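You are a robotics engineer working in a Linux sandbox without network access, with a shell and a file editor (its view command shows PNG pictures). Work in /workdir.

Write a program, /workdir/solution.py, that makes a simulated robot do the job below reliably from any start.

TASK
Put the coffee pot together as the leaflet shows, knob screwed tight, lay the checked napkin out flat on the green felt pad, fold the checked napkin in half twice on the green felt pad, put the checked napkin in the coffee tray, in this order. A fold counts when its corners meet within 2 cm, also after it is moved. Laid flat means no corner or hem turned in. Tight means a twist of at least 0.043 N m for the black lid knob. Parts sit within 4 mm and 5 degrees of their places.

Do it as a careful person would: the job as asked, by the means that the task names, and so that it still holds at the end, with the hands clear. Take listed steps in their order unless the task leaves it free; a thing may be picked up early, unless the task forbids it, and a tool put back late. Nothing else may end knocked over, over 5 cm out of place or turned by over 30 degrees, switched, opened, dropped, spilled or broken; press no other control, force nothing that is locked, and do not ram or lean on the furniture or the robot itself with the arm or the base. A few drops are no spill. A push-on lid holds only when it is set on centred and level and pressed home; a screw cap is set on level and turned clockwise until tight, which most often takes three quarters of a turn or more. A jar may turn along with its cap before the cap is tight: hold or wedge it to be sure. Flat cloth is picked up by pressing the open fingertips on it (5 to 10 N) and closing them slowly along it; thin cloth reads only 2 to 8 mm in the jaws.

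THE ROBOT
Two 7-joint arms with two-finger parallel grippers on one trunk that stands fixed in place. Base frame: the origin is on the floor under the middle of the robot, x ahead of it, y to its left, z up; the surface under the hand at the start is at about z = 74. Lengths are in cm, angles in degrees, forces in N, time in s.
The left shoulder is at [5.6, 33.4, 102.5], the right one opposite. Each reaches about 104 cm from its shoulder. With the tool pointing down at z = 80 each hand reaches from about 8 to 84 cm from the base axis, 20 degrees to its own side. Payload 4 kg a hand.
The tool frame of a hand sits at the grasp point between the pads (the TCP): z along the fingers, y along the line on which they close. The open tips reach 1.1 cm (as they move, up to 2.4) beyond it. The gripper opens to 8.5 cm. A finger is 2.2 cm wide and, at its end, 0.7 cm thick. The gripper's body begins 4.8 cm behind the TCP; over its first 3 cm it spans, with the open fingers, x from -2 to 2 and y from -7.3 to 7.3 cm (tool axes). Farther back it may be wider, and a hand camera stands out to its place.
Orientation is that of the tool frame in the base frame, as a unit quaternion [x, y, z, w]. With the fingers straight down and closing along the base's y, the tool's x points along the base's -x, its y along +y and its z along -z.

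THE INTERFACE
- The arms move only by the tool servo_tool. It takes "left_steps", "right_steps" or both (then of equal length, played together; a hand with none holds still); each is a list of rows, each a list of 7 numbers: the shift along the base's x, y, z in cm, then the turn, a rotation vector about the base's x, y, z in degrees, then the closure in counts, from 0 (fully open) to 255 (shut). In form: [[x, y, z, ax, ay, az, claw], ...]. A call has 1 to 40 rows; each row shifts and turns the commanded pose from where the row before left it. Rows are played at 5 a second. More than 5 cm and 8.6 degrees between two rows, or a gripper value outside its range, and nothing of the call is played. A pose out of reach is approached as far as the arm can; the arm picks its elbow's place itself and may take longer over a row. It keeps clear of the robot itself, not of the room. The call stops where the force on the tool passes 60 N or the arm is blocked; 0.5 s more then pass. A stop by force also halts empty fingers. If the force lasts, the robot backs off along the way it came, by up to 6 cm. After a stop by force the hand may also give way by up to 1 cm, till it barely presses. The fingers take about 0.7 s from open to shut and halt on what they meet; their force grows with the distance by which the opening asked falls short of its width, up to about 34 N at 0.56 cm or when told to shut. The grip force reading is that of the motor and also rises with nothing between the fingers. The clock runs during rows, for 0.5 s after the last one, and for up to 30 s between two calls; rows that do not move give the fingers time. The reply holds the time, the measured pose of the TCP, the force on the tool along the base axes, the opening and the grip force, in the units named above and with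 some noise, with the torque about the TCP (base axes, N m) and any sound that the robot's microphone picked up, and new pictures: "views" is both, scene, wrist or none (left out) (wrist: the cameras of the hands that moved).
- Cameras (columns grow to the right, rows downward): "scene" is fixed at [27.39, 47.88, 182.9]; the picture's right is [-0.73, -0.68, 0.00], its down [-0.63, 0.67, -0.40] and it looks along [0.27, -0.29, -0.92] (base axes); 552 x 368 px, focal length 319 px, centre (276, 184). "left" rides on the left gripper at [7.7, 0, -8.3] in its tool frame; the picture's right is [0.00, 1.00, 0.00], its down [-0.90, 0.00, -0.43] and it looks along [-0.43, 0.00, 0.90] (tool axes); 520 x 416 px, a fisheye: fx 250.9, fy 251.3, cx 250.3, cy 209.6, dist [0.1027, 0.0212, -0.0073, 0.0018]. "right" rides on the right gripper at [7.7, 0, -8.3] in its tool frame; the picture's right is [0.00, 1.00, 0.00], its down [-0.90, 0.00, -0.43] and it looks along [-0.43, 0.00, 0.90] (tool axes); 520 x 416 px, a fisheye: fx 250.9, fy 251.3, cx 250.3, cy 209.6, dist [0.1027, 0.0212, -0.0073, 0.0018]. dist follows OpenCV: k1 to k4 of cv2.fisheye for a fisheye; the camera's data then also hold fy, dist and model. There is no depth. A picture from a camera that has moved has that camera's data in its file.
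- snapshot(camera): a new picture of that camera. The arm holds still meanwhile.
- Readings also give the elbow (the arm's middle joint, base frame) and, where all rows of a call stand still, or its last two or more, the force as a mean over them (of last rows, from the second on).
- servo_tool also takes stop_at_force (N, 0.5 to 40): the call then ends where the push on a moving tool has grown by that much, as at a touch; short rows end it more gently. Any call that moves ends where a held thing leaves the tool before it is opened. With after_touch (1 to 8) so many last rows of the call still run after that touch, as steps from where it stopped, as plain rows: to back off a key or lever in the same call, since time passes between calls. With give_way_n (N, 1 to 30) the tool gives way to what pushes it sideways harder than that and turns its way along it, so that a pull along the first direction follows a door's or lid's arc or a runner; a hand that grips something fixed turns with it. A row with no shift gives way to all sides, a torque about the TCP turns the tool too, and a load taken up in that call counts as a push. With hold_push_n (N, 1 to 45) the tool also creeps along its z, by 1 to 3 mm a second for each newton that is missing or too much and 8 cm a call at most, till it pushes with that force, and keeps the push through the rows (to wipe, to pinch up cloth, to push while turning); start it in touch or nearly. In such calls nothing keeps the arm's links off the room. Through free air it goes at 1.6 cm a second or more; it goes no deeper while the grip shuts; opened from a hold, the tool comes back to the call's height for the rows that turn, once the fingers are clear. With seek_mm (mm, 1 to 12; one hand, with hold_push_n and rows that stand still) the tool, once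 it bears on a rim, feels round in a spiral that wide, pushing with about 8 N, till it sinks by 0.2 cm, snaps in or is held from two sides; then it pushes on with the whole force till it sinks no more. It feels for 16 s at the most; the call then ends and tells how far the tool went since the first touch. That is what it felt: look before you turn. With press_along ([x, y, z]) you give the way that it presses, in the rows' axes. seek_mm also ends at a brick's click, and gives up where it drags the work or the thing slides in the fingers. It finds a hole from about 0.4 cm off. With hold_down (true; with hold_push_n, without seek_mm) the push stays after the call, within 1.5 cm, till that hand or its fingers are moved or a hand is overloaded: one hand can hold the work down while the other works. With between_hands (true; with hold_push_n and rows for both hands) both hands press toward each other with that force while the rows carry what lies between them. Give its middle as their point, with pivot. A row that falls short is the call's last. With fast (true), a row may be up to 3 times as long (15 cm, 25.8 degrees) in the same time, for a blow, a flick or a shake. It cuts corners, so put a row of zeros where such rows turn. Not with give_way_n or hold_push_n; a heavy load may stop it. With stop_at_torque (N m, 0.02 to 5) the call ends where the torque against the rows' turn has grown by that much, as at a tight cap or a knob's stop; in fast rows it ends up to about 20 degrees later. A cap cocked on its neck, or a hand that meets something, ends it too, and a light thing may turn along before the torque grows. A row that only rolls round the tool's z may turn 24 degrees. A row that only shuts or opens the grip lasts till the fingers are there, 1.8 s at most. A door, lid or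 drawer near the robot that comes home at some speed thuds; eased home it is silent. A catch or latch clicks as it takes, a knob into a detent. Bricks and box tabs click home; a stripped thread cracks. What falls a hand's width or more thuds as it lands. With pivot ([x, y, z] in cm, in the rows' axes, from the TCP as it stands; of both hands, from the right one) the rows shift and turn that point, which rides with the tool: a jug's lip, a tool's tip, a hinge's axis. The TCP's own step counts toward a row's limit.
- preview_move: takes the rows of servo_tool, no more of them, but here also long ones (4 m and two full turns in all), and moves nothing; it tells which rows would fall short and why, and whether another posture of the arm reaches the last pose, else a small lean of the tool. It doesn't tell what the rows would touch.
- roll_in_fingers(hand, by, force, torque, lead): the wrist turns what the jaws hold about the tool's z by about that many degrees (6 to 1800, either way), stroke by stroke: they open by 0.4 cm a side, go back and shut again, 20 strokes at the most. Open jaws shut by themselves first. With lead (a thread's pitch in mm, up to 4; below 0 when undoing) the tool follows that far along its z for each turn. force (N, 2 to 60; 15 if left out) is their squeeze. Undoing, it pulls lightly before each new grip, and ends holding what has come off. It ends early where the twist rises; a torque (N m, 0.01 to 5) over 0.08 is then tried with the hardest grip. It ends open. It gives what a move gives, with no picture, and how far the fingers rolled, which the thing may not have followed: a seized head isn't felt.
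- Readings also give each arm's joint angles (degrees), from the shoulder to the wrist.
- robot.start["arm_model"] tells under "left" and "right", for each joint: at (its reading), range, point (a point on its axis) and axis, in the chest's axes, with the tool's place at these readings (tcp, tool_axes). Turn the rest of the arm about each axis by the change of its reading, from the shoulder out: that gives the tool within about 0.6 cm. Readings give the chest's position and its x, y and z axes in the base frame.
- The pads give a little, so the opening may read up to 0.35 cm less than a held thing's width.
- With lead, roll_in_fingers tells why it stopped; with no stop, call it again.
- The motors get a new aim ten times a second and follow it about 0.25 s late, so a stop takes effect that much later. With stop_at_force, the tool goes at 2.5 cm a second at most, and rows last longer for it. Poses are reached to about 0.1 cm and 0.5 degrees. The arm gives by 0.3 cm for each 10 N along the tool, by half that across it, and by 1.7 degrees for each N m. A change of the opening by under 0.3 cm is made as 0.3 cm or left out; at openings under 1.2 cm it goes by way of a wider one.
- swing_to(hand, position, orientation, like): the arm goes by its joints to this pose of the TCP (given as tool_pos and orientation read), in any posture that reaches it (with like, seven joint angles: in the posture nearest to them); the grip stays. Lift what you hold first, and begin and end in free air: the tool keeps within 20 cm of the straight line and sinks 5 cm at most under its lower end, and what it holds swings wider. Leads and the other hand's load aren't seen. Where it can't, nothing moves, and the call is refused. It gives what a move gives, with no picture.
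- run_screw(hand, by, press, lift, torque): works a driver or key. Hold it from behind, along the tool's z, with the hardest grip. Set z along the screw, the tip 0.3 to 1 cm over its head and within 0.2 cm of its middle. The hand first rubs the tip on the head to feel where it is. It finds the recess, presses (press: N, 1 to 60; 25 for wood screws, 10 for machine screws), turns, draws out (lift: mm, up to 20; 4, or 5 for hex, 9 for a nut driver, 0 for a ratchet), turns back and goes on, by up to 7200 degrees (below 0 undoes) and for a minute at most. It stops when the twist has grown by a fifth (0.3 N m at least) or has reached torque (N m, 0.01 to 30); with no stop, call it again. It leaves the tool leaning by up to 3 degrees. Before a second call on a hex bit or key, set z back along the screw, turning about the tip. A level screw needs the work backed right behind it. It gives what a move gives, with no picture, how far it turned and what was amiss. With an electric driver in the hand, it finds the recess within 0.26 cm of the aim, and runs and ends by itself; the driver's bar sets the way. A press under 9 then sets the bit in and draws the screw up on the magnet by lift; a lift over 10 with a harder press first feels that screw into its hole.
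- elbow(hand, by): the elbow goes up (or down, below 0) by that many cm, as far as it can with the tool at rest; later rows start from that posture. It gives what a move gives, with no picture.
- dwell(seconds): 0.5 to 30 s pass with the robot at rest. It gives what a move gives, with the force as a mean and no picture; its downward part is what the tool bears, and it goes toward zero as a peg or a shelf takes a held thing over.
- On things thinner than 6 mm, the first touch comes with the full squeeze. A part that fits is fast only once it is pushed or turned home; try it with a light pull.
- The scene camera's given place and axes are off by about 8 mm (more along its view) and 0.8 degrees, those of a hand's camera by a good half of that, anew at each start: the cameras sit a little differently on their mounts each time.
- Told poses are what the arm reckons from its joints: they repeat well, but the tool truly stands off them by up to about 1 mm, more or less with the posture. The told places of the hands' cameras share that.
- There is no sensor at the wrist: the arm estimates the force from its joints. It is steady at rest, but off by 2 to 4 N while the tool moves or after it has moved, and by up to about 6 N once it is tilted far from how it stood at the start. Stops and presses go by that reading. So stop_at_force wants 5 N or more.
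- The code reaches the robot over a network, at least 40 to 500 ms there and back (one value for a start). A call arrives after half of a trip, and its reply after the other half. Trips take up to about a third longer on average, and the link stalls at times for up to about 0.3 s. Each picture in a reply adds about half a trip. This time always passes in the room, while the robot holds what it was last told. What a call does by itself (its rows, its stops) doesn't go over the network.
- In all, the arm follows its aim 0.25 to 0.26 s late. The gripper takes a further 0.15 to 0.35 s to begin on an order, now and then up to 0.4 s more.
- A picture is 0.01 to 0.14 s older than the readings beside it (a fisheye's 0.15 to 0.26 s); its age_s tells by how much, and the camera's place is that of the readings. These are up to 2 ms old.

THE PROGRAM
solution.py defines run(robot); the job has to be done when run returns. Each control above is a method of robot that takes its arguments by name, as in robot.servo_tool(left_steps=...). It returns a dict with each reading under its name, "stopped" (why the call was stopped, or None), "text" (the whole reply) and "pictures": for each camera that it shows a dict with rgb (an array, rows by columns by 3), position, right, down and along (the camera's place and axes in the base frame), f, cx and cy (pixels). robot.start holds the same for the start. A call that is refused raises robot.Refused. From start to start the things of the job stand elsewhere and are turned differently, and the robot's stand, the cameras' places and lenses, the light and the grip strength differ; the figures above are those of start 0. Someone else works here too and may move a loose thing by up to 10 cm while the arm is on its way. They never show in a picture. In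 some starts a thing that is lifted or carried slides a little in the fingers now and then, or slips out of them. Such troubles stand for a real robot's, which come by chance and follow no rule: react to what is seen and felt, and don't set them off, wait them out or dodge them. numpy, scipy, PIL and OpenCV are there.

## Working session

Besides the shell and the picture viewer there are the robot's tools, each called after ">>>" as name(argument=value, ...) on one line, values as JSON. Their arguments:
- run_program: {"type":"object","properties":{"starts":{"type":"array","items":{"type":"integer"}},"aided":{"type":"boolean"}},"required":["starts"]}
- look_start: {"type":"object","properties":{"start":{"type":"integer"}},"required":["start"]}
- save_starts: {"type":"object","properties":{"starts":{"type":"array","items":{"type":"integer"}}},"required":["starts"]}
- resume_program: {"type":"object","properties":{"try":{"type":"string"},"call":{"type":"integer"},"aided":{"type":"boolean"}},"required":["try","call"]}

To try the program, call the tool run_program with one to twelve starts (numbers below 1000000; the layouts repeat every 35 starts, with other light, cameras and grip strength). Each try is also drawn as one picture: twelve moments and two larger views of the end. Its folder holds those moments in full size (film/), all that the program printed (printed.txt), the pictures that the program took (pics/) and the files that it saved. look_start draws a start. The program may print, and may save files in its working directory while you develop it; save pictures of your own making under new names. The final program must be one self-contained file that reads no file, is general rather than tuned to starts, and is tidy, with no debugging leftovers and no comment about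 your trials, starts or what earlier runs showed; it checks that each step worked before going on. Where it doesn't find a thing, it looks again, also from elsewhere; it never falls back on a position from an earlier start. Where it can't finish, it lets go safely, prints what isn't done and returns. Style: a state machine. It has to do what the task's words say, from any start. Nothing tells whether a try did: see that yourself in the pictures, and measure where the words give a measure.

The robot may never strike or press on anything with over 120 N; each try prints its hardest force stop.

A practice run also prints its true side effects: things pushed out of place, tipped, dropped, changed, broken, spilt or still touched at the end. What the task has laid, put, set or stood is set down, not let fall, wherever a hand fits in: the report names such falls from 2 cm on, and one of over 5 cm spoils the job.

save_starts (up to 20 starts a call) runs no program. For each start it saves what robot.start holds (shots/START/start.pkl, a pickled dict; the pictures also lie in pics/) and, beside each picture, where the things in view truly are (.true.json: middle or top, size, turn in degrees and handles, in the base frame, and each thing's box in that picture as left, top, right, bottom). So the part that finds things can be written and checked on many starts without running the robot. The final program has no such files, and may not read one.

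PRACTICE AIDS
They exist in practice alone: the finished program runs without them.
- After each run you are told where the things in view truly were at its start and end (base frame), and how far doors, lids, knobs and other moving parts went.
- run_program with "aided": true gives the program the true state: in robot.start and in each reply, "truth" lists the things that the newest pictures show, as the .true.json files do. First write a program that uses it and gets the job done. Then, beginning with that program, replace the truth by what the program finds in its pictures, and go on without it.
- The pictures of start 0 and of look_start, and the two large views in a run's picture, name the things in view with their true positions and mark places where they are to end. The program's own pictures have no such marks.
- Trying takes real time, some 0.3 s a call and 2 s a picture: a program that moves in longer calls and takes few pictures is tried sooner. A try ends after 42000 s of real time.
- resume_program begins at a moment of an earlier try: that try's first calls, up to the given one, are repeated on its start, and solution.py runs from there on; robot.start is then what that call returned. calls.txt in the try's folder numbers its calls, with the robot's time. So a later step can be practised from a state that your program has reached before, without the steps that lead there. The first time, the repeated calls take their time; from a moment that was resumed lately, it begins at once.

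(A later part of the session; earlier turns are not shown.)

```bash
cd /workdir && ls src dev && wc -l src/*.py && cat dev/mk.sh dev/res.sh dev/lg.sh dev/cs.sh && cat src/a_geom.py src/b_view.py
```

```text
dev:
base0.py
cam0.py
cs.sh
e1.py
e10.py
e11.py
e12.py
e13.py
e2.py
e3.py
e4.py
e5.py
e6.py
e7.py
e8.py
e9.py
ed.py
kin.py
ld.py
lg.sh
lib.py
mk.sh
mont.py
mounts.pkl
o.png
orth.py
res.sh
show.sh
t_cal.py
t_close.py
t_corner.py
t_heap.py
t_held.py
t_leaf.py
t_parts.py
t_pat.py
t_pinch.py
t_quad.py
t_sag.py
t_seq.py
t_tray.py
x1.py
x_cloth.py

src:
a_geom.py
b_view.py
c_arm.py
d_table.py
e_parts.py
f_cloth.py
m_job.py
n_cloth.py
y_run.py
z_dev.py
   69 src/a_geom.py
  149 src/b_view.py
  223 src/c_arm.py
   91 src/d_table.py
  130 src/e_parts.py
  123 src/f_cloth.py
  438 src/m_job.py
  246 src/n_cloth.py
    8 src/y_run.py
   58 src/z_dev.py
 1535 total
#!/bin/bash
# usage: mk.sh [experiment files]  -> dev build of solution.py
cd /workdir; cat $(ls src/[a-y]_*.py) "$@" src/z_dev.py > solution.py; cat $(ls src/[a-y]_*.py) > dev/lib.py; python3 -m py_compile solution.py && wc -l solution.py
#!/bin/bash
# res.sh RUN file... : dev build for resume_program from RUN
r=$1; shift
{ echo; echo -n "KEPT="; grep -h KEEP /workdir/runs/$r/log.txt | tail -1 | sed 's/.*KEEP //'; cat <<'P'
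def restored(robot):
    rig=Rig(robot); K=KEPT
    rig.room.pad,rig.room.tray=(Rectangle(np.array(K[k][0]),K[k][1],np.array(K[k][2])) for k in('pad','tray'))
    for a,m in zip(rig.arms,K['mounts']): a.mount=np.array(m)
    rig.room.posts={k:[(np.array(p[0]),p[1],p[2]) for p in v] for k,v in K['posts'].items()}
    keep(rig); return rig
def NAP(): t=TRUTH['checked napkin']; return np.array(t['own_corners'])
P
} > /tmp/kept.py; /workdir/dev/mk.sh /tmp/kept.py "$@"
#!/bin/bash
# compact log: lg.sh run [width]
grep -v ' pic ' /workdir/runs/$1/log.txt -h | sed -e 's/servo_tool//; s/ q\[[^]]*\]//g; s/|[0-9]*\] */] /; s/, /,/g; s/  */ /g' -e "s/'//g" | cut -c1-${2:-200}
#!/bin/bash
for d in /workdir/runs/$1*; do r=$(basename $d); echo -n "${r#*start}: "; /workdir/dev/lg.sh $r 200 | grep 'STATE iron\|STATE squ\|PAIR\|ONE\|STRETCH\|pinched\|PRINT\|CLOTH' | sed -e 's/.*PAIR \([TF]\).*/\1/; s/.*ONE.*/1/; s/.*STATE \(....\).*/\1/; s/.*STRETCH \([0-9.]*\).*/w\1/; s/.*pinched //; s/.*PRINT.*: the/!/; s/.*CLOTH.* open \([0-9.]*\).*/|\1/' | cut -c1-11| tr '\n' ' '; echo; done
"""Puts the coffee pot together, then spreads, folds and stows the checked napkin.

Lengths are in cm, angles in degrees, forces in N, all in the robot's base frame.
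The file runs from the ground up: geometry, cameras, arms, perception, and last the
state machine that does the job.
"""
import contextlib
import itertools
from collections import Counter, namedtuple

import cv2
import numpy as np
from scipy import ndimage
from scipy.optimize import least_squares
from scipy.spatial.transform import Rotation

TABLE = 74.0
PAD_TOP = TABLE + 0.4
UP = np.array([0.0, 0.0, 1.0])


# ---------------------------------------------------------------- geometry

def norm(v):
    return np.linalg.norm(v, axis=-1)


def unit(v):
    v = np.asarray(v, float)
    return v / (norm(v)[..., None] + 1e-12)


def heading(angle):
    """Unit vector(s) in the plane."""
    return np.stack([np.cos(np.radians(angle)), np.sin(np.radians(angle))], -1)


def bearing(v):
    v = np.asarray(v, float)
    return np.degrees(np.arctan2(v[..., 1], v[..., 0]))


def wrap(angle, period=360.0):
    return (angle + period / 2) % period - period / 2


def at(xy, z):
    """The point(s) over xy at height z."""
    xy = np.asarray(xy, float)[..., :2]
    return np.concatenate([xy, np.broadcast_to(z, xy.shape[:-1])[..., None]], -1)


def turn(rotvec):
    return Rotation.from_rotvec(rotvec, degrees=True).as_matrix()


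def rotvec_of(matrix):
    return Rotation.from_matrix(matrix).as_rotvec(degrees=True)


def attitude(yaw, lean=(0.0, 0.0)):
    """Tool axes with the camera toward yaw and the fingers swung from straight down by lean."""
    return turn([lean[1], -lean[0], 0.0]) @ turn(UP * yaw) @ np.diag([1.0, -1.0, -1.0])


def yaw_and_lean(axes):
    """Inverse of attitude."""
    lean = unit(axes[:2, 2]) * np.degrees(np.arccos(np.clip(-axes[2, 2], -1, 1)))
    return float(bearing(turn([-lean[1], lean[0], 0.0]) @ axes[:, 0])), lean


# ---------------------------------------------------------------- the hand and its camera

OPEN, SHUT = 8.53, 0.0
CAMERA_AT = np.array([7.7, 0.0, -8.3])

Goal = namedtuple("Goal", "pos axes gap", defaults=(None, None, None))


def tip_length(gap):
    """How far the fingertips reach beyond the TCP: they swing on links of 5.7 cm."""
    return 2.4 - 5.715 + np.sqrt(5.715 ** 2 - (gap / 2 - 0.62) ** 2)


def box_points(xs, ys, zs, count=3):
    return np.array(list(itertools.product(*(np.linspace(*span, count) for span in (xs, ys, zs)))))


def gripper_solids(gap, count=3):
    """Convex pieces of the gripper as points in the tool frame: body, fingertips, fingers and links."""
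    half, tip = gap / 2, tip_length(gap)
    solids = [box_points((-3.2, 3.2), (-4.0, 4.0), (-12.0, -7.0), count)]
    for side in ([1, 1, 1], [1, -1, 1]):
        knuckle = box_points((-1.5, 1.5), (half, half + 3.0), (tip - 5.8, tip - 4.2), count)
        solids += [side * box_points((-1.1, 1.1), (half, half + 0.8), (tip - 4.0, tip), count),
                   side * np.r_[box_points((-1.1, 1.1), (half, half + 1.4), (tip - 2.5, tip - 1.5), count), knuckle],
                   side * np.r_[box_points((-2.0, 2.0), (0.6, 6.8), (-9.5, -8.0), count), knuckle]]
    return solids


class View:
    """A picture from a hand's fisheye camera, with the correction of that camera's mount."""

    def __init__(self, picture, arm):
        self.rgb = np.ascontiguousarray(picture["rgb"], np.uint8)
        self.focal = np.array([picture["f"], picture["fy"]])
        self.middle = np.array([picture["cx"], picture["cy"]]) - 0.5
        self.lens = np.r_[np.array(picture["dist"])[::-1], 1.0]
        u, _, v = np.linalg.svd(np.c_[picture["right"], picture["down"], picture["along"]])
        self.told = np.array(picture["position"], float), u @ v
        self.tool = Goal(arm.pos, arm.axes, arm.gap)
        self.remount(arm.mount)
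        self.mask_hand(4 if arm.mount.any() else 20)

    def remount(self, mount):
        """mount: shift (cm) and turn (degrees) of the camera from its told place, in its own axes."""
        origin, axes = self.told
        self.origin, self.axes = origin + axes @ mount[:3], axes @ turn(mount[3:])

    def mask_hand(self, margin):
        """Marks the pixels that show the room and not the camera's own gripper."""
        self.free = np.zeros(self.rgb.shape[:2], np.uint8)
        cv2.circle(self.free, tuple(map(int, self.middle)), int(1.17 * self.focal[0]), 1, -1)
        for solid in gripper_solids(self.tool.gap, 4):
            hull = cv2.convexHull(self.project(self.tool.pos + solid @ self.tool.axes.T).astype(np.int32))
            cv2.fillConvexPoly(self.free, hull, 0)
            cv2.polylines(self.free, [hull], True, 0, 2 * margin)

    def project(self, points):
        local = (np.asarray(points, float) - self.origin) @ self.axes
        off_axis = norm(local[..., :2]) + 1e-9
        angle = np.minimum(np.arctan2(off_axis, local[..., 2]), 1.5)
        radius = angle * np.polyval(self.lens, angle ** 2)
        return local[..., :2] * (radius / off_axis)[..., None] * self.focal + self.middle

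    def rays(self, pixels):
        flat = (np.asarray(pixels, float) - self.middle) / self.focal
        angles = np.linspace(0, 1.5, 1500)
        angle = np.interp(norm(flat), angles * np.polyval(self.lens, angles ** 2), angles)
        return np.concatenate([unit(flat) * np.sin(angle)[..., None], np.cos(angle)[..., None]], -1) @ self.axes.T

    def on_plane(self, pixels, z):
        rays = self.rays(pixels)
        return self.origin + rays * ((z - self.origin[2]) / rays[..., 2])[..., None]

    def colours(self, points):
        """The colours at a two-dimensional array of points, and which of them are in sight."""
        pixels = self.project(points).astype(np.float32)
        rgb = cv2.remap(self.rgb.astype(np.float32), pixels, None, cv2.INTER_LINEAR, borderMode=cv2.BORDER_REPLICATE)
        return rgb, cv2.remap(self.free, pixels, None, cv2.INTER_NEAREST) > 0


class Chart:
    """A square raster over the table: rows run along x, columns along y."""

    def __init__(self, centre, half, cell):
        self.cell = cell
        self.corner = np.asarray(centre, float)[:2] - half
        self.xy = self.place(np.moveaxis(np.indices((int(2 * half / cell) + 1,) * 2), 0, -1))

    def place(self, index):
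        return self.corner + np.asarray(index) * self.cell

    def read(self, layer, xy):
        """A layer's values at the given places; zero beyond the chart."""
        index = (np.asarray(xy)[..., :2] - self.corner) / self.cell
        values = ndimage.map_coordinates(np.asarray(layer, np.float32), index.reshape(-1, 2).T, order=1)
        return values.reshape(index.shape[:-1])

    def blur(self, layer, sigma):
        return cv2.GaussianBlur(np.asarray(layer, np.float32), (0, 0), sigma / self.cell)

    def depth(self, mask):
        """How far inside the mask each cell lies."""
        return self.cell * cv2.distanceTransform(mask.astype(np.uint8), cv2.DIST_L2, 5)

    def peak(self, layer):
        index = np.unravel_index(np.argmax(layer), layer.shape)
        return self.place(index), float(layer[index])


def lightness(rgb):
    return np.log(rgb.mean(-1) + 15)


def blueness(rgb):
    return (rgb[..., 2] - rgb[..., 0]) / (rgb[..., 2] + rgb[..., 0] + 30)


def greenness(rgb):
    return (rgb[..., 1] - np.maximum(rgb[..., 0], rgb[..., 2] * 0.9)) / (rgb[..., 1] + 20)


def redness(rgb):
    return (rgb[..., 0] + rgb[..., 2] - 2 * rgb[..., 1]) / (rgb.sum(-1) + 45)


def yellowness(rgb):
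    return (rgb[..., 1] - rgb[..., 2]) / (rgb[..., 1] + rgb[..., 2] + 30)


def largest(mask):
    labels, count = ndimage.label(mask)
    return labels == 1 + np.argmax(np.bincount(labels.ravel(), minlength=2)[1:]) if count else mask


def falling_edges(view, points, outward, reach, feature, least):
    """Pixels where the feature drops most along short lines through the points, and which lines have one."""
    offsets = np.linspace(-reach, reach, 41)
    rgb, seen = view.colours(points[:, None] + offsets[:, None] * outward[:, None])
    pixel = norm(points.mean(0) - view.origin) / view.focal[0]
    sigma = max(0.8 * pixel / (offsets[1] - offsets[0]), 0.7)
    drop = -2.5 * sigma * ndimage.gaussian_filter1d(feature(rgb), sigma, axis=1, order=1, mode="nearest")
    best = np.argmax(drop[:, 1:-1], 1) + 1
    before, top, after = (drop[np.arange(len(best)), best + k] for k in (-1, 0, 1))
    fine = best + np.clip(0.5 * (after - before) / np.maximum(2 * top - before - after, 1e-9), -1, 1)
    found = seen.all(1) & (top > least) & (top >= before) & (top >= after)
    return view.project(points + np.interp(fine, range(41), offsets)[:, None] * outward), found
```

```bash
cd /workdir && cat src/c_arm.py src/d_table.py
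```

```text
# ---------------------------------------------------------------- arms

WRIST_AND_CAMERA = np.concatenate([box_points((5.0, 10.3), (-2.5, 2.5), (-13.0, -7.0)),
                                   box_points((4.0, 8.0), (-4.5, 4.5), (-22.0, -15.0))]
                                  + [at(4.6 * heading(np.arange(0, 360, 45)), z) for z in range(-35, -10, 4)])


class Trouble(Exception):
    """A step did not go as planned."""


def counts(gap):
    return float(np.clip(255 * (1 - gap / OPEN), 0, 255))


class Arm:
    """One arm's latest readings, and what it can reach."""

    def __init__(self, name, start):
        self.name = name
        self.side = 1 if name == "left" else -1
        model = start["arm_model"][name]
        joints = np.array(model["point"], float)
        self.shoulder = np.array(start["chest position"]) + at(joints[0], joints[1][2])
        self.upper, self.fore = norm(joints[3] - joints[1]), norm(joints[5] - joints[3])
        self.hand = norm(np.array(model["tcp"]) - joints[5])
        self.mount = np.zeros(6)
        self.read(start)
        self.asked_gap = self.gap if start[name + "_grip_force"] < 5 else SHUT

    def read(self, reply):
        self.pos = np.array(reply[self.name + "_tool_pos"], float)
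        self.axes = Rotation.from_quat(reply[self.name + "_orientation"]).as_matrix()
        self.force = np.array(reply[self.name + "_contact_force"], float)
        self.torque = np.array(reply[self.name + "_torque"], float)
        self.gap = reply[self.name + "_finger_gap"]
        self.joints = np.array(reply[self.name + "_joint angles"], float)

    @property
    def goal(self):
        return Goal(self.pos, self.axes, self.asked_gap)

    def outward(self, point):
        return unit(np.asarray(point)[:2] - self.shoulder[:2])

    def unwound(self, yaw, pos):
        """The same yaw, within the half turn that the wrist has on either side."""
        middle = bearing(self.outward(pos))
        return middle + wrap(yaw - middle)

    def forearm(self, goal):
        """Where elbow and wrist are at the goal, with the elbow up."""
        wrist = goal.pos - self.hand * goal.axes[:, 2]
        span = wrist - self.shoulder
        along = (norm(span) ** 2 + self.upper ** 2 - self.fore ** 2) / (2 * norm(span))
        lift = np.cross(unit(span), unit(np.cross(UP, span)))
        return self.shoulder + along * unit(span) + np.sqrt(max(self.upper ** 2 - along ** 2, 0)) * lift, wrist

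    def slack(self, goal):
        """Margin to the arm's nearest limit; 3 degrees count as 1 cm."""
        elbow, wrist = self.forearm(goal)
        span = wrist - self.shoulder
        forearm = unit(wrist - elbow) @ goal.axes
        bend, roll = np.degrees(np.arccos(np.clip(forearm[2], -1, 1))), abs(bearing(forearm))
        return min(self.upper + self.fore - 0.5 - norm(span), norm(span) - 26, norm(span[:2]) - 18,
                   (113 - bend) / 3, (bend - 12) / 3, (165 - roll) / 3)

    def outline(self, goal, load=None):
        """Points on forearm and hand at the goal, and on the load, which is given in the tool frame."""
        local = np.concatenate(gripper_solids(goal.gap) + [WRIST_AND_CAMERA] + ([] if load is None else [load]))
        forearm = np.linspace(*self.forearm(goal), 7)[:, None] + 4.5 * np.r_[np.eye(3), -np.eye(3)]
        return np.r_[goal.pos + local @ goal.axes.T, forearm.reshape(-1, 3)]

    def within_reach(self, goal):
        """The goal, drawn in toward the shoulder if the arm is too short for it."""
        span = goal.pos - self.hand * goal.axes[:, 2] - self.shoulder
        level = np.sqrt(max((self.upper + self.fore - 1.0) ** 2 - span[2] ** 2, 0))
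        return goal._replace(pos=goal.pos - at(unit(span[:2]), 0) * max(norm(span[:2]) - level, 0))


def goals_between(arm, start, goal, count):
    """Even steps from one full goal to another, turning the way that the wrist allows."""
    ends = []
    for end in (start, goal):
        yaw, lean = yaw_and_lean(end.axes)
        ends.append(np.r_[end.pos, arm.unwound(yaw, end.pos), lean, end.gap])
    return [Goal(step[:3], attitude(step[3], step[4:6]), step[6]) for step in np.linspace(*ends, count + 1)]


def rows_between(arm, start, goal, count):
    return [[*map(float, then.pos - now.pos), *map(float, rotvec_of(then.axes @ now.axes.T)), counts(then.gap)]
            for now, then in itertools.pairwise(goals_between(arm, start, goal, count))]


class Room:
    """What the hands must keep clear of: upright cylinders, the leaflet behind the pad and the tray's walls."""

    def __init__(self):
        self.pad = self.tray = None
        self.posts = {}

    def ground(self, xy):
        return PAD_TOP if self.pad.beyond(xy) < 0 else TABLE

    def clearance(self, points, ignore=()):
        least = 10.0
        for name, posts in self.posts.items():
            for xy, radius, top in () if name in ignore else posts:
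                aside, above = norm(points[:, :2] - xy[:2]) - radius, points[:, 2] - top
                least = min(least, np.maximum(aside, above).min())
        if self.pad is not None:
            x, y, z = (points - at(self.pad.centre, TABLE)).T
            least = min(least, np.max([25 + 0.35 * z - x, np.abs(y - 18) - 30, z - 27], 0).min())
        if self.tray is not None:
            least = min(least, np.maximum(np.abs(self.tray.beyond(points) + 0.3) - 0.3, points[:, 2] - TRAY_RIM).min())
        return least


class Rig:
    """The robot's controls, in terms of goals in the base frame."""

    def __init__(self, robot):
        self.robot = robot
        self.room = Room()
        self.left, self.right = self.arms = Arm("left", robot.start), Arm("right", robot.start)

    def other(self, arm):
        return self.right if arm is self.left else self.left

    def call(self, control, **arguments):
        reply = getattr(self.robot, control)(**arguments)
        for arm in self.arms:
            arm.read(reply)
        return reply

    def play(self, rows, **options):
        """Plays {arm: rows}; returns why the robot stopped early, or None."""
        for first in range(0, len(next(iter(rows.values()))), 40):
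            batch = {arm: own[first:first + 40] for arm, own in rows.items()}
            reply = self.call("servo_tool", **{arm.name + "_steps": own for arm, own in batch.items()}, **options)
            for arm, own in batch.items():
                arm.asked_gap = OPEN * (1 - own[-1][6] / 255)
            if reply["stopped"]:
                return reply["stopped"]
        return None

    def move(self, paths, step=4.5, rest=0, **options):
        """Leads each arm of {arm: goals} through its goals, in step; what a goal leaves out stays."""
        now = {arm: arm.goal for arm in paths}
        rows = {arm: [] for arm in paths}
        for goals in zip(*paths.values()):
            then = {arm: Goal(*(old if new is None else new for old, new in zip(now[arm], goal)))
                    for arm, goal in zip(paths, goals)}
            trial = np.concatenate([rows_between(arm, now[arm], then[arm], 4) for arm in paths])
            count = int(4 * max(norm(trial[:, :3]).max() / step, norm(trial[:, 3:6]).max() / 8.0)) + 1
            for arm in paths:
                rows[arm] += rows_between(arm, now[arm], then[arm], count)
            now = then
        for arm in paths:
            rows[arm] += [[0.0] * 6 + [counts(now[arm].gap)]] * rest
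        stopped = self.play(rows, **options)
        if not stopped and any(norm(arm.pos - now[arm].pos) > 1.0 for arm in paths):
            return "the move fell short"
        return stopped

    def go(self, paths, **options):
        """A move that has to arrive."""
        stopped = self.move(paths, **options)
        if stopped:
            raise Trouble(stopped)

    def settle(self, arm, goal, step=1.0):
        """Ends exactly at the goal: after a push, the first move is off by what the arm gave."""
        for _ in range(3):
            self.move({arm: [goal]}, step=step, rest=1)
            if norm(arm.pos - goal.pos) < 0.12:
                break

    def route(self, arm, goal, load=None, ignore=()):
        """Goals that lead up, across and down to the goal, as low as what stands between allows."""
        def margin(here):
            return min(self.room.clearance(arm.outline(here, load), ignore), arm.slack(here) + 2, 2.0)

        def worst(start, end):
            return min(map(margin, goals_between(arm, start, end, 5 + int(norm(end.pos - start.pos) / 3))))

        start = arm.goal
        if margin(goal) > 0.3 and arm.slack(goal) > -0.6:
            for height in min(start.pos[2], goal.pos[2]) + np.arange(0, 40, 3.0):
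                first, second = (arm.within_reach(end._replace(pos=at(end.pos, max(end.pos[2], height))))
                                 for end in (start, goal))
                if (worst(first, second) > max(min(margin(start), margin(goal)) - 0.3, 0.3)
                        and worst(start, first) > min(margin(start) - 0.3, 0.5) and worst(second, goal) > 0.3):
                    return [first, second, goal]
        raise Trouble("no clear way for the %s hand" % arm.name)

    def travel(self, arm, goal, load=None, ignore=(), step=4.5):
        self.go({arm: self.route(arm, goal, load, ignore)}, step=step, rest=2)

    def look(self, arm, goal):
        self.travel(arm, arm.within_reach(goal))
        return self.picture(arm)

    def grip(self, arm, gap):
        return self.play({arm: [[0.0] * 6 + [counts(gap)]]})

    def swing(self, arm, goal):
        """Goes by the joints to the goal, with the elbow up and the wrist in the middle of its range."""
        self.call("swing_to", hand=arm.name, position=[float(c) for c in goal.pos],
                  orientation=[float(c) for c in Rotation.from_matrix(goal.axes).as_quat()],
                  like=[0, 10, 0, 90, 0, 60, 0])

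    def picture(self, arm):
        return View(self.robot.snapshot(camera=arm.name)["pictures"][arm.name], arm)


def viewpoint(target, distance, yaw=0.0, lean=None):
    """A goal that shows the target in the middle of the part of the picture that the fingers leave free."""
    axes = attitude(yaw, 14 * heading(yaw) if lean is None else lean)
    sight = np.array([-np.sin(np.radians(14)), 0.0, np.cos(np.radians(14))])
    return Goal(target - axes @ (CAMERA_AT + distance * sight), axes, OPEN)


# ---------------------------------------------------------------- the pad and the tray

class Rectangle(namedtuple("Rectangle", "centre yaw size")):
    """An upright rectangle on the table; size is along yaw and across it."""

    @classmethod
    def around(cls, xy):
        centre, size, yaw = cv2.minAreaRect(np.asarray(xy, np.float32))
        swapped = round((yaw - wrap(yaw, 90)) / 90) % 2
        return cls(np.array(centre), wrap(yaw, 90), np.array(size[::-1] if swapped else size))

    @property
    def axes(self):
        return heading(np.array([self.yaw, self.yaw + 90]))

    def place(self, local):
        return self.centre + np.asarray(local) @ self.axes

    def beyond(self, xy):
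        """How far places lie outside; negative inside."""
        return (np.abs((np.asarray(xy)[..., :2] - self.centre) @ self.axes.T) - self.size / 2).max(-1)

    def sides(self, count):
        """Points along the four sides, and the outward direction at each."""
        normals = np.repeat(heading(np.arange(4) * 90), count, 0)
        along = np.tile(np.linspace(-0.88, 0.88, count), 4)[:, None] * normals[:, ::-1]
        return self.place((normals + along) * self.size / 2), normals @ self.axes


def find_pad(view):
    """The green patch on the table, roughly, or None."""
    chart = Chart(view.on_plane(view.middle, PAD_TOP), 60, 0.4)
    rgb, seen = view.colours(at(chart.xy, PAD_TOP))
    green = largest(chart.depth(seen & (chart.blur(greenness(rgb), 0.4) > 0.1)) > 1.0)
    if green.sum() * chart.cell ** 2 < 300:
        return None
    return Rectangle.around(chart.xy[chart.depth(~green) < 1.0])


def calibrate(views, pad):
    """Fits a camera's mount and the pad to the pad's edges as seen with the hand turned several ways.

    Returns the mount, the pad and the typical misfit.
    """
    def rectangle(state):
        return Rectangle(state[6:8], state[8], state[9:])

    def misfit(state, edges):
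        gaps = []
        for view, pixels in zip(views, edges):
            view.remount(state[:6])
            gaps.append(rectangle(state).beyond(view.on_plane(pixels, PAD_TOP)))
        return np.concatenate(gaps + [0.1 * state[:6]])

    state = np.r_[np.zeros(6), pad.centre, pad.yaw, pad.size]
    for reach in (2.0, 1.0, 0.7):
        points, outward = rectangle(state).sides(40)
        edges = []
        for view in views:
            view.remount(state[:6])
            pixels, found = falling_edges(view, at(points, PAD_TOP), at(outward, 0), reach,
                                          lambda rgb: rgb[..., 1] - rgb[..., 0], 6)
            beside, _ = view.colours(at(points[:, None] + outward[:, None] * [[-reach], [reach]], PAD_TOP))
            edges.append(pixels[found & (greenness(beside[:, 0]) > 0.08) & (blueness(beside[:, 1]) < 0.1)])
        fit = least_squares(misfit, state, args=(edges,), loss="cauchy", f_scale=reach / 8)
        state = fit.x
    return state[:6], rectangle(state), np.median(np.abs(fit.fun)) if len(fit.fun) > 150 else np.inf


TRAY_SIZE, TRAY_RIM, TRAY_FLOOR = np.array([22.5, 21.0]), TABLE + 3.0, TABLE + 0.5


def find_tray(view, centre, pad):
    """The tray, known by its light, narrow rim around wood yellower than the table; None if it is not in sight."""
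    chart = Chart(centre, 36, 0.2)
    rgb, seen = view.colours(at(chart.xy, TRAY_RIM))
    seen &= pad.beyond(chart.xy) > 0
    light = lightness(rgb)
    ridge = seen * np.tanh((chart.blur(light, 0.15) - chart.blur(light, 0.7)) / 0.06)
    yellow = seen * np.tanh((yellowness(rgb) - np.median(yellowness(rgb)[seen])) / 0.05)
    best, best_value = None, 0.0
    for yaw in range(-90, 90, 2):
        beyond = Rectangle(np.zeros(2), yaw, TRAY_SIZE).beyond(Chart((0, 0), 16, chart.cell).xy)
        rim, floor = np.abs(beyond + 0.3) < 0.25, beyond < 0
        place, value = chart.peak(cv2.filter2D(ridge, -1, rim / rim.sum()) + cv2.filter2D(yellow, -1, floor / floor.sum()))
        if value > best_value:
            best, best_value = Rectangle(place, yaw, TRAY_SIZE), value
    note("tray", best, best_value)
    return best if best_value > 1.2 else None
```

```bash
cd /workdir && cat src/f_cloth.py src/n_cloth.py
```

```text
# ---------------------------------------------------------------- seeing the napkin

SIDE, CHECK, STRIPE = 31.2, 3.9, 1.1

# A point of the outline: the bearing from it into the cloth, how much it looks like a corner of the napkin
# (0 to 1), and how many of that corner's two hems are striped.
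Tip = namedtuple("Tip", "place inward likeness stripes")


class Quadrangle(namedtuple("Quadrangle", "corners hems missing waviness")):
    """Corners, anticlockwise from the near right one; side lengths; how much of each corner's tip is not
    seen; and how far the outline strays from the sides."""

    @property
    def centre(self):
        return self.corners.mean(0)

    @property
    def yaw(self):
        return float(wrap(bearing(np.roll(self.corners, -1, 0) - self.corners), 90).mean())


def cloth_mask(chart, rgb, seen, on_pad):
    """The cells that hang together with the napkin's red stripes and are neither felt nor wood; None if none."""
    rgb = chart.blur(rgb, 0.12)
    red, light = redness(rgb), lightness(rgb)
    stripes = seen & (red - chart.blur(red, 0.9) > 0.012) & (red > np.median(red[seen & ~on_pad]) + 0.03)
    stripes &= largest(chart.depth(~stripes) < 1.7)
    if stripes.sum() * chart.cell ** 2 < 12:
        return None
    away = chart.depth(~stripes)
    felt = on_pad & (greenness(rgb) > 0.5 * np.percentile(np.r_[greenness(rgb)[on_pad & seen], 0.2], 90))
    labels = np.full(seen.shape, cv2.GC_PR_BGD, np.uint8)
    labels[chart.depth(away < 2.2) > 1.9] = cv2.GC_PR_FGD
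    labels[chart.depth(away < 2.0) > 2.6] = cv2.GC_FGD
    labels[(away > 5.5) | felt | ~seen] = cv2.GC_BGD
    features = np.clip(np.stack([60 * light - 150, 110 + 600 * yellowness(rgb), 110 + 400 * red], -1), 0, 255)
    cv2.grabCut(features.astype(np.uint8), labels, None, None, None, 3, cv2.GC_INIT_WITH_MASK)
    on_wood = (labels % 2 == 1) & ((away < 1) | (light > np.percentile(light[stripes], 20) - 0.2))
    mask = np.where(on_pad, seen & ~felt & (away < 5.5), on_wood)
    return ndimage.binary_fill_holes(largest(chart.blur(mask, 0.22) > 0.5))


class Cloth:
    """The napkin as one picture shows it from above."""

    def __init__(self, view, centre, room):
        self.chart = chart = Chart(centre, 34, 0.15)
        ground, pad = at(chart.xy, PAD_TOP + 0.1), room.pad
        rgb, seen = view.colours(ground)
        x, y = np.moveaxis(chart.xy - pad.centre, -1, 0)
        table = (x > -pad.size[0] / 2 - 2) & ((x < 24) | (y < -14))
        self.mask = cloth_mask(chart, rgb, seen & table & (np.abs(room.tray.beyond(chart.xy)) > 1.2), pad.beyond(chart.xy) < -0.3)
        if self.mask is None:
            raise Trouble("the napkin is not in sight")
        self.red = redness(rgb)
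        self.cells = chart.xy[self.mask]
        self.area, self.centre = len(self.cells) * chart.cell ** 2, self.cells.mean(0)
        self.outline = chart.xy[self.mask & (chart.depth(self.mask) < 1.2 * chart.cell)]
        self.whole = chart.read(chart.depth(seen), self.outline).min() > 0.5

    def tips(self):
        """The points of the outline, sharpest first."""
        reach = 3.0
        disc = norm(Chart((0, 0), reach, self.chart.cell).xy) < reach
        angles = 360 * self.chart.read(cv2.filter2D(self.mask.astype(np.float32), -1, disc / disc.sum()), self.outline)
        tips = []
        while angles.min() < 155:
            place = self.outline[np.argmin(angles)]
            tips.append(self.match_corner(place, bearing(self.cells[norm(self.cells - place) < 5.5].mean(0) - place)))
            angles[norm(self.outline - place) < 3.5] = 360
        return tips

    def match_corner(self, place, inward):
        """Lays the pattern of each of the napkin's corners, with its two hems, over this point of the outline."""
        cell, before, size, play = 0.25, 4, 42, 12
        along = (np.arange(size) - before + 0.5) * cell
        u, v = np.meshgrid(along, along, indexing="ij")
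        body = (np.minimum(u, v) > 0.2) & (u + v > 3)
        hems = np.sign(np.minimum(u, v)) * (np.abs(np.abs(np.minimum(u, v)) - 0.65) < 0.35) * (u + v > 3)
        lines = [(along % CHECK < STRIPE) if striped else (along % CHECK > CHECK - STRIPE) for striped in (0, 1)]
        wide = (np.moveaxis(np.indices((size + play + 6,) * 2), 0, -1) - before - play + 0.5) * cell
        red = np.where(self.mask, np.clip(self.red, *np.percentile(self.red[self.mask], [20, 95])),
                       np.median(self.red[self.mask]))
        best = Tip(place, float(inward), 0.0, 0)
        for angle in inward + np.arange(-24, 25, 3):
            points = place + wide @ heading(np.array([angle - 45, angle + 45]))
            edges = cv2.matchTemplate(self.chart.read(self.mask, points), np.float32(hems / (hems > 0).sum()), cv2.TM_CCORR)
            patch = self.chart.read(red, points)
            for first, second in itertools.product((0, 1), (0, 1)):
                pattern = np.float32(lines[first][:, None] + 1.0) * np.float32(lines[second] + 1.0)
                match = cv2.matchTemplate(patch, pattern, cv2.TM_CCOEFF_NORMED, mask=body.astype(np.uint8))
                likeness = float((np.nan_to_num(match, posinf=0) * np.maximum(edges, 0)).max())
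                if likeness > best.likeness:
                    best = best._replace(likeness=likeness, stripes=first + second)
        return best

    def quadrangle(self):
        """Where the outline's four sides meet if they are drawn on straight, and how the outline departs from them."""
        box = Rectangle.around(self.outline)
        corners = box.place(box.size / 2 * np.array([[-1, -1], [1, -1], [1, 1], [-1, 1]]))
        for band in (3.5, 1.5, 0.8):
            corners = np.array([self.meeting_point(corners[k], corners[[k - 1, (k + 1) % 4]], band) for k in range(4)])
        hems = np.roll(corners, -1, 0) - corners
        offsets = self.outline[:, None] - corners
        off_hem = np.abs(np.einsum("nkd,kd->nk", offsets, heading(bearing(hems) + 90))).min(1)
        between = norm(offsets).min(1) > 4.5
        return Quadrangle(corners, norm(hems), norm(offsets).min(0), off_hem[between].max(initial=0))

    def meeting_point(self, corner, neighbours, band):
        normals, levels = [], []
        for span in neighbours - corner:
            axes = heading(bearing(span) + np.array([0, 90]))
            along, aside = ((self.outline - corner) @ axes.T).T
            near = (along > 0.11 * norm(span)) & (along < 5 + 0.3 * norm(span)) & (np.abs(aside) < band)
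            if near.sum() < 12:
                return corner
            slope, offset = np.polyfit(along[near], aside[near], 1)
            normals.append(axes[1] - slope * axes[0])
            levels.append(normals[-1] @ corner + offset)
        return np.linalg.lstsq(normals, levels)[0]


# A pinch of cloth: the middle between the fingertips, the bearing along which they close, their opening,
# and the roll that sets the finger behind that bearing a little lower.
Nip = namedtuple("Nip", "place across gap roll")


def fingertips_at(point, axes, gap):
    """The goal that has the middle between the fingertips over the point, and their edges at its height."""
    return Goal(point - tip_length(gap) * axes[:, 2] + np.abs(axes[2, :2]) @ [1.1, 0.5] * UP, axes, gap)


class ClothWork(Machine):
    """The moves that the machines which handle the napkin share."""

    def __init__(self, rig):
        super().__init__(rig)
        self.pad = rig.room.pad

    def ease(self, arm, goal):
        """How well a goal suits the arm; below zero it is out of reach or too near something."""
        return min(arm.slack(goal), self.room.clearance(arm.outline(goal)) - 1.0, 2.0)

    def apart(self, goals):
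        """The room between the two arms at {arm: goal}."""
        if len(goals) < 2:
            return np.inf
        left, right = (arm.outline(goal)[::2] for arm, goal in goals.items())
        return norm(left[:, None] - right).min()

    def pinch_goals(self, nips, rotations=None):
        """The easiest goals for {arm: nip}, from which each wrist can still turn by its rotation; None if none."""
        options = []
        for arm, nip in nips.items():
            own = []
            ground = min(self.room.ground(nip.place + out * heading(nip.across)) for out in (-2.5, 2.5))
            for yaw, tilt in itertools.product((nip.across - 90, nip.across + 90), (0, 12, -12, 24, -24, 36, -36)):
                lean = tilt * heading(yaw) + nip.roll * heading(nip.across)
                goal = fingertips_at(at(nip.place, ground + 0.12), attitude(yaw, lean), nip.gap)
                ease = min(self.ease(arm, goal), arm.slack(goal._replace(pos=goal.pos + 6 * UP)))
                wound = abs(arm.unwound(yaw, nip.place) + (rotations or {}).get(arm, 0) + 15 * arm.side)
                if ease > 0:
                    own.append((ease - abs(tilt) / 12 - max(wound - 100, 0) / 15, goal))
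            options.append(own)
        best, best_value = None, -np.inf
        for choice in itertools.product(*options):
            goals = dict(zip(nips, (goal for _, goal in choice)))
            value = sum(value for value, _ in choice)
            if value + 4 > best_value and (room := self.apart(goals)) > 3 and value + min(room - 3, 4) > best_value:
                best, best_value = goals, value + min(room - 3, 4)
        return best

    def holding_goal(self, arm, tips, yaw):
        """The most upright goal with the shut fingertips there that suits the arm."""
        leans = [np.zeros(2)] + [tilt * heading(way) for tilt in (12, 24, 36, 48) for way in range(0, 360, 45)]
        goals = [(norm(lean), fingertips_at(tips, attitude(yaw, lean), SHUT)) for lean in leans]
        return max(goals, key=lambda option: self.ease(arm, option[1]) - option[0] / 30)[1]

    def hover(self, goals):
        for arm in sorted(goals, key=lambda arm: norm(arm.pos[:2] - self.pad.centre)):
            self.rig.travel(arm, arm.within_reach(goals[arm]._replace(pos=goals[arm].pos + 6 * UP)))

    def pinch(self, goals):
        """From above the goals, presses the open fingertips on the cloth, shuts them slowly and lifts a little."""
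        self.rig.move({arm: [goal._replace(pos=goal.pos + UP), goal] for arm, goal in goals.items()})
        self.rig.play({arm: [[0.0, 0.0, -0.001 * bool(k), 0.0, 0.0, 0.0, counts(goal.gap * (1 - k / 6))]
                             for k in range(7)] for arm, goal in goals.items()}, hold_push_n=7)
        self.rig.go({arm: [Goal(goal.pos + 3 * UP)] for arm, goal in goals.items()}, step=2)
        note("pinched", [arm.gap for arm in goals])
        if not all(0.015 < arm.gap < 1.5 for arm in goals):
            raise Trouble("the fingers have missed the cloth")

    def release(self, arms):
        self.rig.play({arm: [[0.0, 0.0, 0.01, 0.0, 0.0, 0.0, counts(3.5)]] * 4 for arm in arms})
        self.rig.move({arm: [arm.within_reach(arm.goal._replace(pos=arm.pos + 7 * UP))] for arm in arms}, step=3)

    def look_at_cloth(self, centre):
        self.park(self.rig.left)
        view = self.rig.look(self.rig.right, viewpoint(at(centre - [4.4, 0], PAD_TOP), 42, 0, (8, 0)))
        return Cloth(view, centre, self.room)

    def stroke(self, lines, height):
        """Draws the shut fingertips along {arm: (start, end)}, that high over the pad."""
        paths = {}
        for arm, (start, end) in lines.items():
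            last = self.holding_goal(arm, at(end, PAD_TOP + height), wrap(bearing(end - start) + 90, 180))
            back = at(start - end, 0)
            paths[arm] = [last._replace(pos=last.pos + shift) for shift in (back + UP, back, 0, 3 * UP)]
        self.hover({arm: path[1] for arm, path in paths.items()})
        self.rig.move(paths, step=1.5)

    def recover(self):
        for arm in self.rig.arms:
            self.free_hand(arm)
        for arm in self.rig.arms:
            self.park(arm)
        return self.begin


class Spreading(ClothWork):
    """Lifts the napkin by ever better points and lays it out again, until it lies flat on the pad."""

    duty = "laying the napkin out flat on the pad"
    patience = 24

    def __init__(self, rig):
        super().__init__(rig)
        self.expected = self.pad.centre + [-5, -28]
        self.cloth = self.shape = self.plan = None
        self.misses = self.ironed = 0
        self.areas = []
        self.chance = np.random.default_rng(0)

    def nip_at(self, tip):
        """A pinch of the very tip; after a miss, of a little more."""
        return Nip(tip.place + (1.8 + 0.7 * (self.misses % 4)) * heading(tip.inward), tip.inward, 4.2, 3.0)

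    def worth(self, one, other):
        """How good two tips are to lift the napkin by: best are the two ends of one hem."""
        span = other.place - one.place
        beside = np.mean((self.cloth.cells - one.place) @ heading(bearing(span) + 90) > 0)
        beside = min(beside, 1 - beside)
        if not 17 < norm(span) < 38 or beside > 0.3:
            return -np.inf
        corners = np.clip((np.array([one.likeness, other.likeness]) - 0.3) / 0.45, 0, 1)
        one_hem = corners.min() * (abs(one.stripes - other.stripes) == 1)
        return (corners.sum() + 0.5 * one_hem - 1.5 * beside + min(norm(span), 30) / 30 + 0.3 * abs(unit(span)[1])
                - (one.place[0] + other.place[0]) / 400 + 0.2 * self.misses * self.chance.normal())

    def plan_lay(self, one, other):
        """The pinches of two tips, the turn that brings them abreast, and the way along x to lay the napkin."""
        right, left = sorted((one, other), key=lambda tip: tip.place[1])
        swing = 90 - bearing(left.place - right.place)
        nips = {self.rig.left: self.nip_at(left), self.rig.right: self.nip_at(right)}
        goals = self.pinch_goals(nips, dict.fromkeys(nips, swing))
        way = -1 if (self.cloth.centre - right.place) @ heading(-swing) > 0 else 1
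        return goals and (goals, swing, way)

    # The states.

    def begin(self):
        return self.assess

    def assess(self):
        self.cloth = cloth = self.look_at_cloth(self.expected)
        astray = norm(cloth.centre - self.expected)
        self.expected = cloth.centre
        if astray > (15 if cloth.whole else 4):
            return self.assess
        self.shape = shape = cloth.quadrangle()
        note("CLOTH area", cloth.area, "open", TRUTH.get("checked napkin", {}).get("lies_open"), shape.hems, shape.missing, shape.waviness, TRUTH.get("checked napkin", {}).get("own_corners"))
        if np.abs(shape.hems - SIDE).max() < 1.5 and shape.waviness < 1.6 and shape.missing.max() < 3.5:
            if self.pad.beyond(shape.corners).max() > -1.3 or abs(shape.yaw) > 5:
                return self.square_up
            if self.ironed and shape.missing.max() < 0.9 and shape.waviness < 1.0:
                return None
            if self.ironed < 2:
                return self.iron
        self.ironed = 0
        self.areas.append(cloth.area)
        stuck = len(self.areas) > 2 and max(self.areas[-2:]) < min(self.areas[-3] + 40, 0.7 * SIDE ** 2)
        if cloth.area > 0.31 * SIDE ** 2 and not stuck:
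            pairs = [(self.worth(*pair), pair) for pair in itertools.combinations(cloth.tips(), 2)]
            for worth, pair in sorted(pairs, key=lambda option: -option[0]):
                self.plan = np.isfinite(worth) and self.plan_lay(*pair)
                if self.plan:
                    note("PAIR", min(t.likeness for t in pair) > .55, *pair)
                    return self.lay_by_two
        self.areas.clear()
        return self.lay_by_one

    def lay_by_one(self):
        """Hangs the napkin from one tip, which undoes its tangles, and draws it out along the pad."""
        rig, arm = self.rig, self.rig.right
        for tip in sorted(self.cloth.tips(), key=lambda tip: -max(tip.likeness, 0.5) + (self.misses > 1) * self.chance.normal()):
            rotation = wrap(-90 - tip.inward, 180)
            if goals := self.pinch_goals({arm: self.nip_at(tip)}, {arm: rotation}):
                break
        else:
            raise Trouble("no tip of the napkin is within reach")
        note("ONE", tip)
        self.misses += 1
        self.hover(goals)
        self.pinch(goals)
        yaw = yaw_and_lean(arm.axes)[0] + rotation
        end = at(self.pad.centre + [-3, 14], PAD_TOP + 1)
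        way = [at(tip.place, PAD_TOP + 36), end + [0, -45, 46], end + [0, -22, 23], end]
        rig.go({arm: [self.holding_goal(arm, tips, yaw) for tips in way[:2]]}, rest=3)
        rig.go({arm: [self.holding_goal(arm, tips, yaw) for tips in way[2:]]}, step=3.5)
        self.release([arm])
        self.expected, self.misses = end[:2] + [0, -18], 0
        return self.assess

    def lay_by_two(self):
        """Hangs the napkin from two tips, pulls it taut, and lays it down hem first with the same face up."""
        def abreast(*stations):
            return {arm: [self.holding_goal(arm, at(self.pad.centre + [x, arm.side * width / 2 - 0.7], PAD_TOP + z), yaws[arm])
                          for x, z in stations] for arm in goals}

        def reached():
            return norm(np.subtract(*(arm.pos + tip_length(SHUT) * arm.axes[:, 2] for arm in goals)))

        rig, (goals, swing, way) = self.rig, self.plan
        self.misses += 1
        self.hover(goals)
        self.pinch(goals)
        self.expected = self.pad.centre
        yaws = {arm: arm.unwound(yaw_and_lean(arm.axes)[0], arm.pos) for arm in goals}
        middle = (rig.left.pos + rig.right.pos) / 2
        width = max(reached() - 2, 15)
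        rig.go({arm: [self.holding_goal(arm, at(0.95 * arm.pos + 0.05 * middle, PAD_TOP + 16), yaws[arm])] for arm in goals})
        yaws = {arm: np.clip(yaw + swing + 15 * arm.side, -135, 135) - 15 * arm.side for arm, yaw in yaws.items()}
        rig.go(abreast((-12 if way > 0 else 0, 36)), rest=2)
        rig.move({rig.right: [Goal(rig.right.pos + [0, width - 42, 0])]}, step=0.4, stop_at_force=7)
        width = reached() - 0.6
        note("STRETCH", width + 0.6, rig.left.force, rig.right.force)
        end = 13.5 * way
        rig.go(abreast((end - 32 * way, 34)), rest=4)
        rig.go(abreast((end - 16 * way, 17), (end, 1)), step=3)
        self.release(goals)
        self.misses = 0
        return self.assess

    def square_up(self):
        """Presses lightly with both hands, and so slides the napkin straight and to the middle of the pad."""
        rig, shape = self.rig, self.shape
        paths = {}
        for arm in rig.arms:
            poses = np.linspace([*shape.centre, shape.yaw], [*self.pad.centre + [0, -1], self.pad.yaw], 4)
            paths[arm] = [fingertips_at(at(pose[:2] + 10 * arm.side * heading(pose[2] + 90), PAD_TOP + 0.15),
                                        attitude(pose[2]), SHUT) for pose in poses]
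        self.hover({arm: path[0] for arm, path in paths.items()})
        rig.move({arm: [Goal(path[0].pos + UP), path[0]] for arm, path in paths.items()})
        rig.move({arm: [path[0]] * 3 + path for arm, path in paths.items()}, step=0.8, hold_push_n=3)
        rig.move({arm: [Goal(arm.pos + 5 * UP)] for arm in paths})
        self.expected = self.pad.centre
        return self.assess

    def iron(self):
        """Strokes each corner out toward its tip."""
        corners, centre = self.shape.corners, self.shape.centre
        for pair in ((3, 0), (2, 1)):
            self.stroke({arm: (corner + 7 * unit(centre - corner), corner - 1.0 * unit(centre - corner))
                         for arm, corner in zip(self.rig.arms, corners[list(pair)])}, 0.4)
        self.ironed += 1
        return self.assess
```

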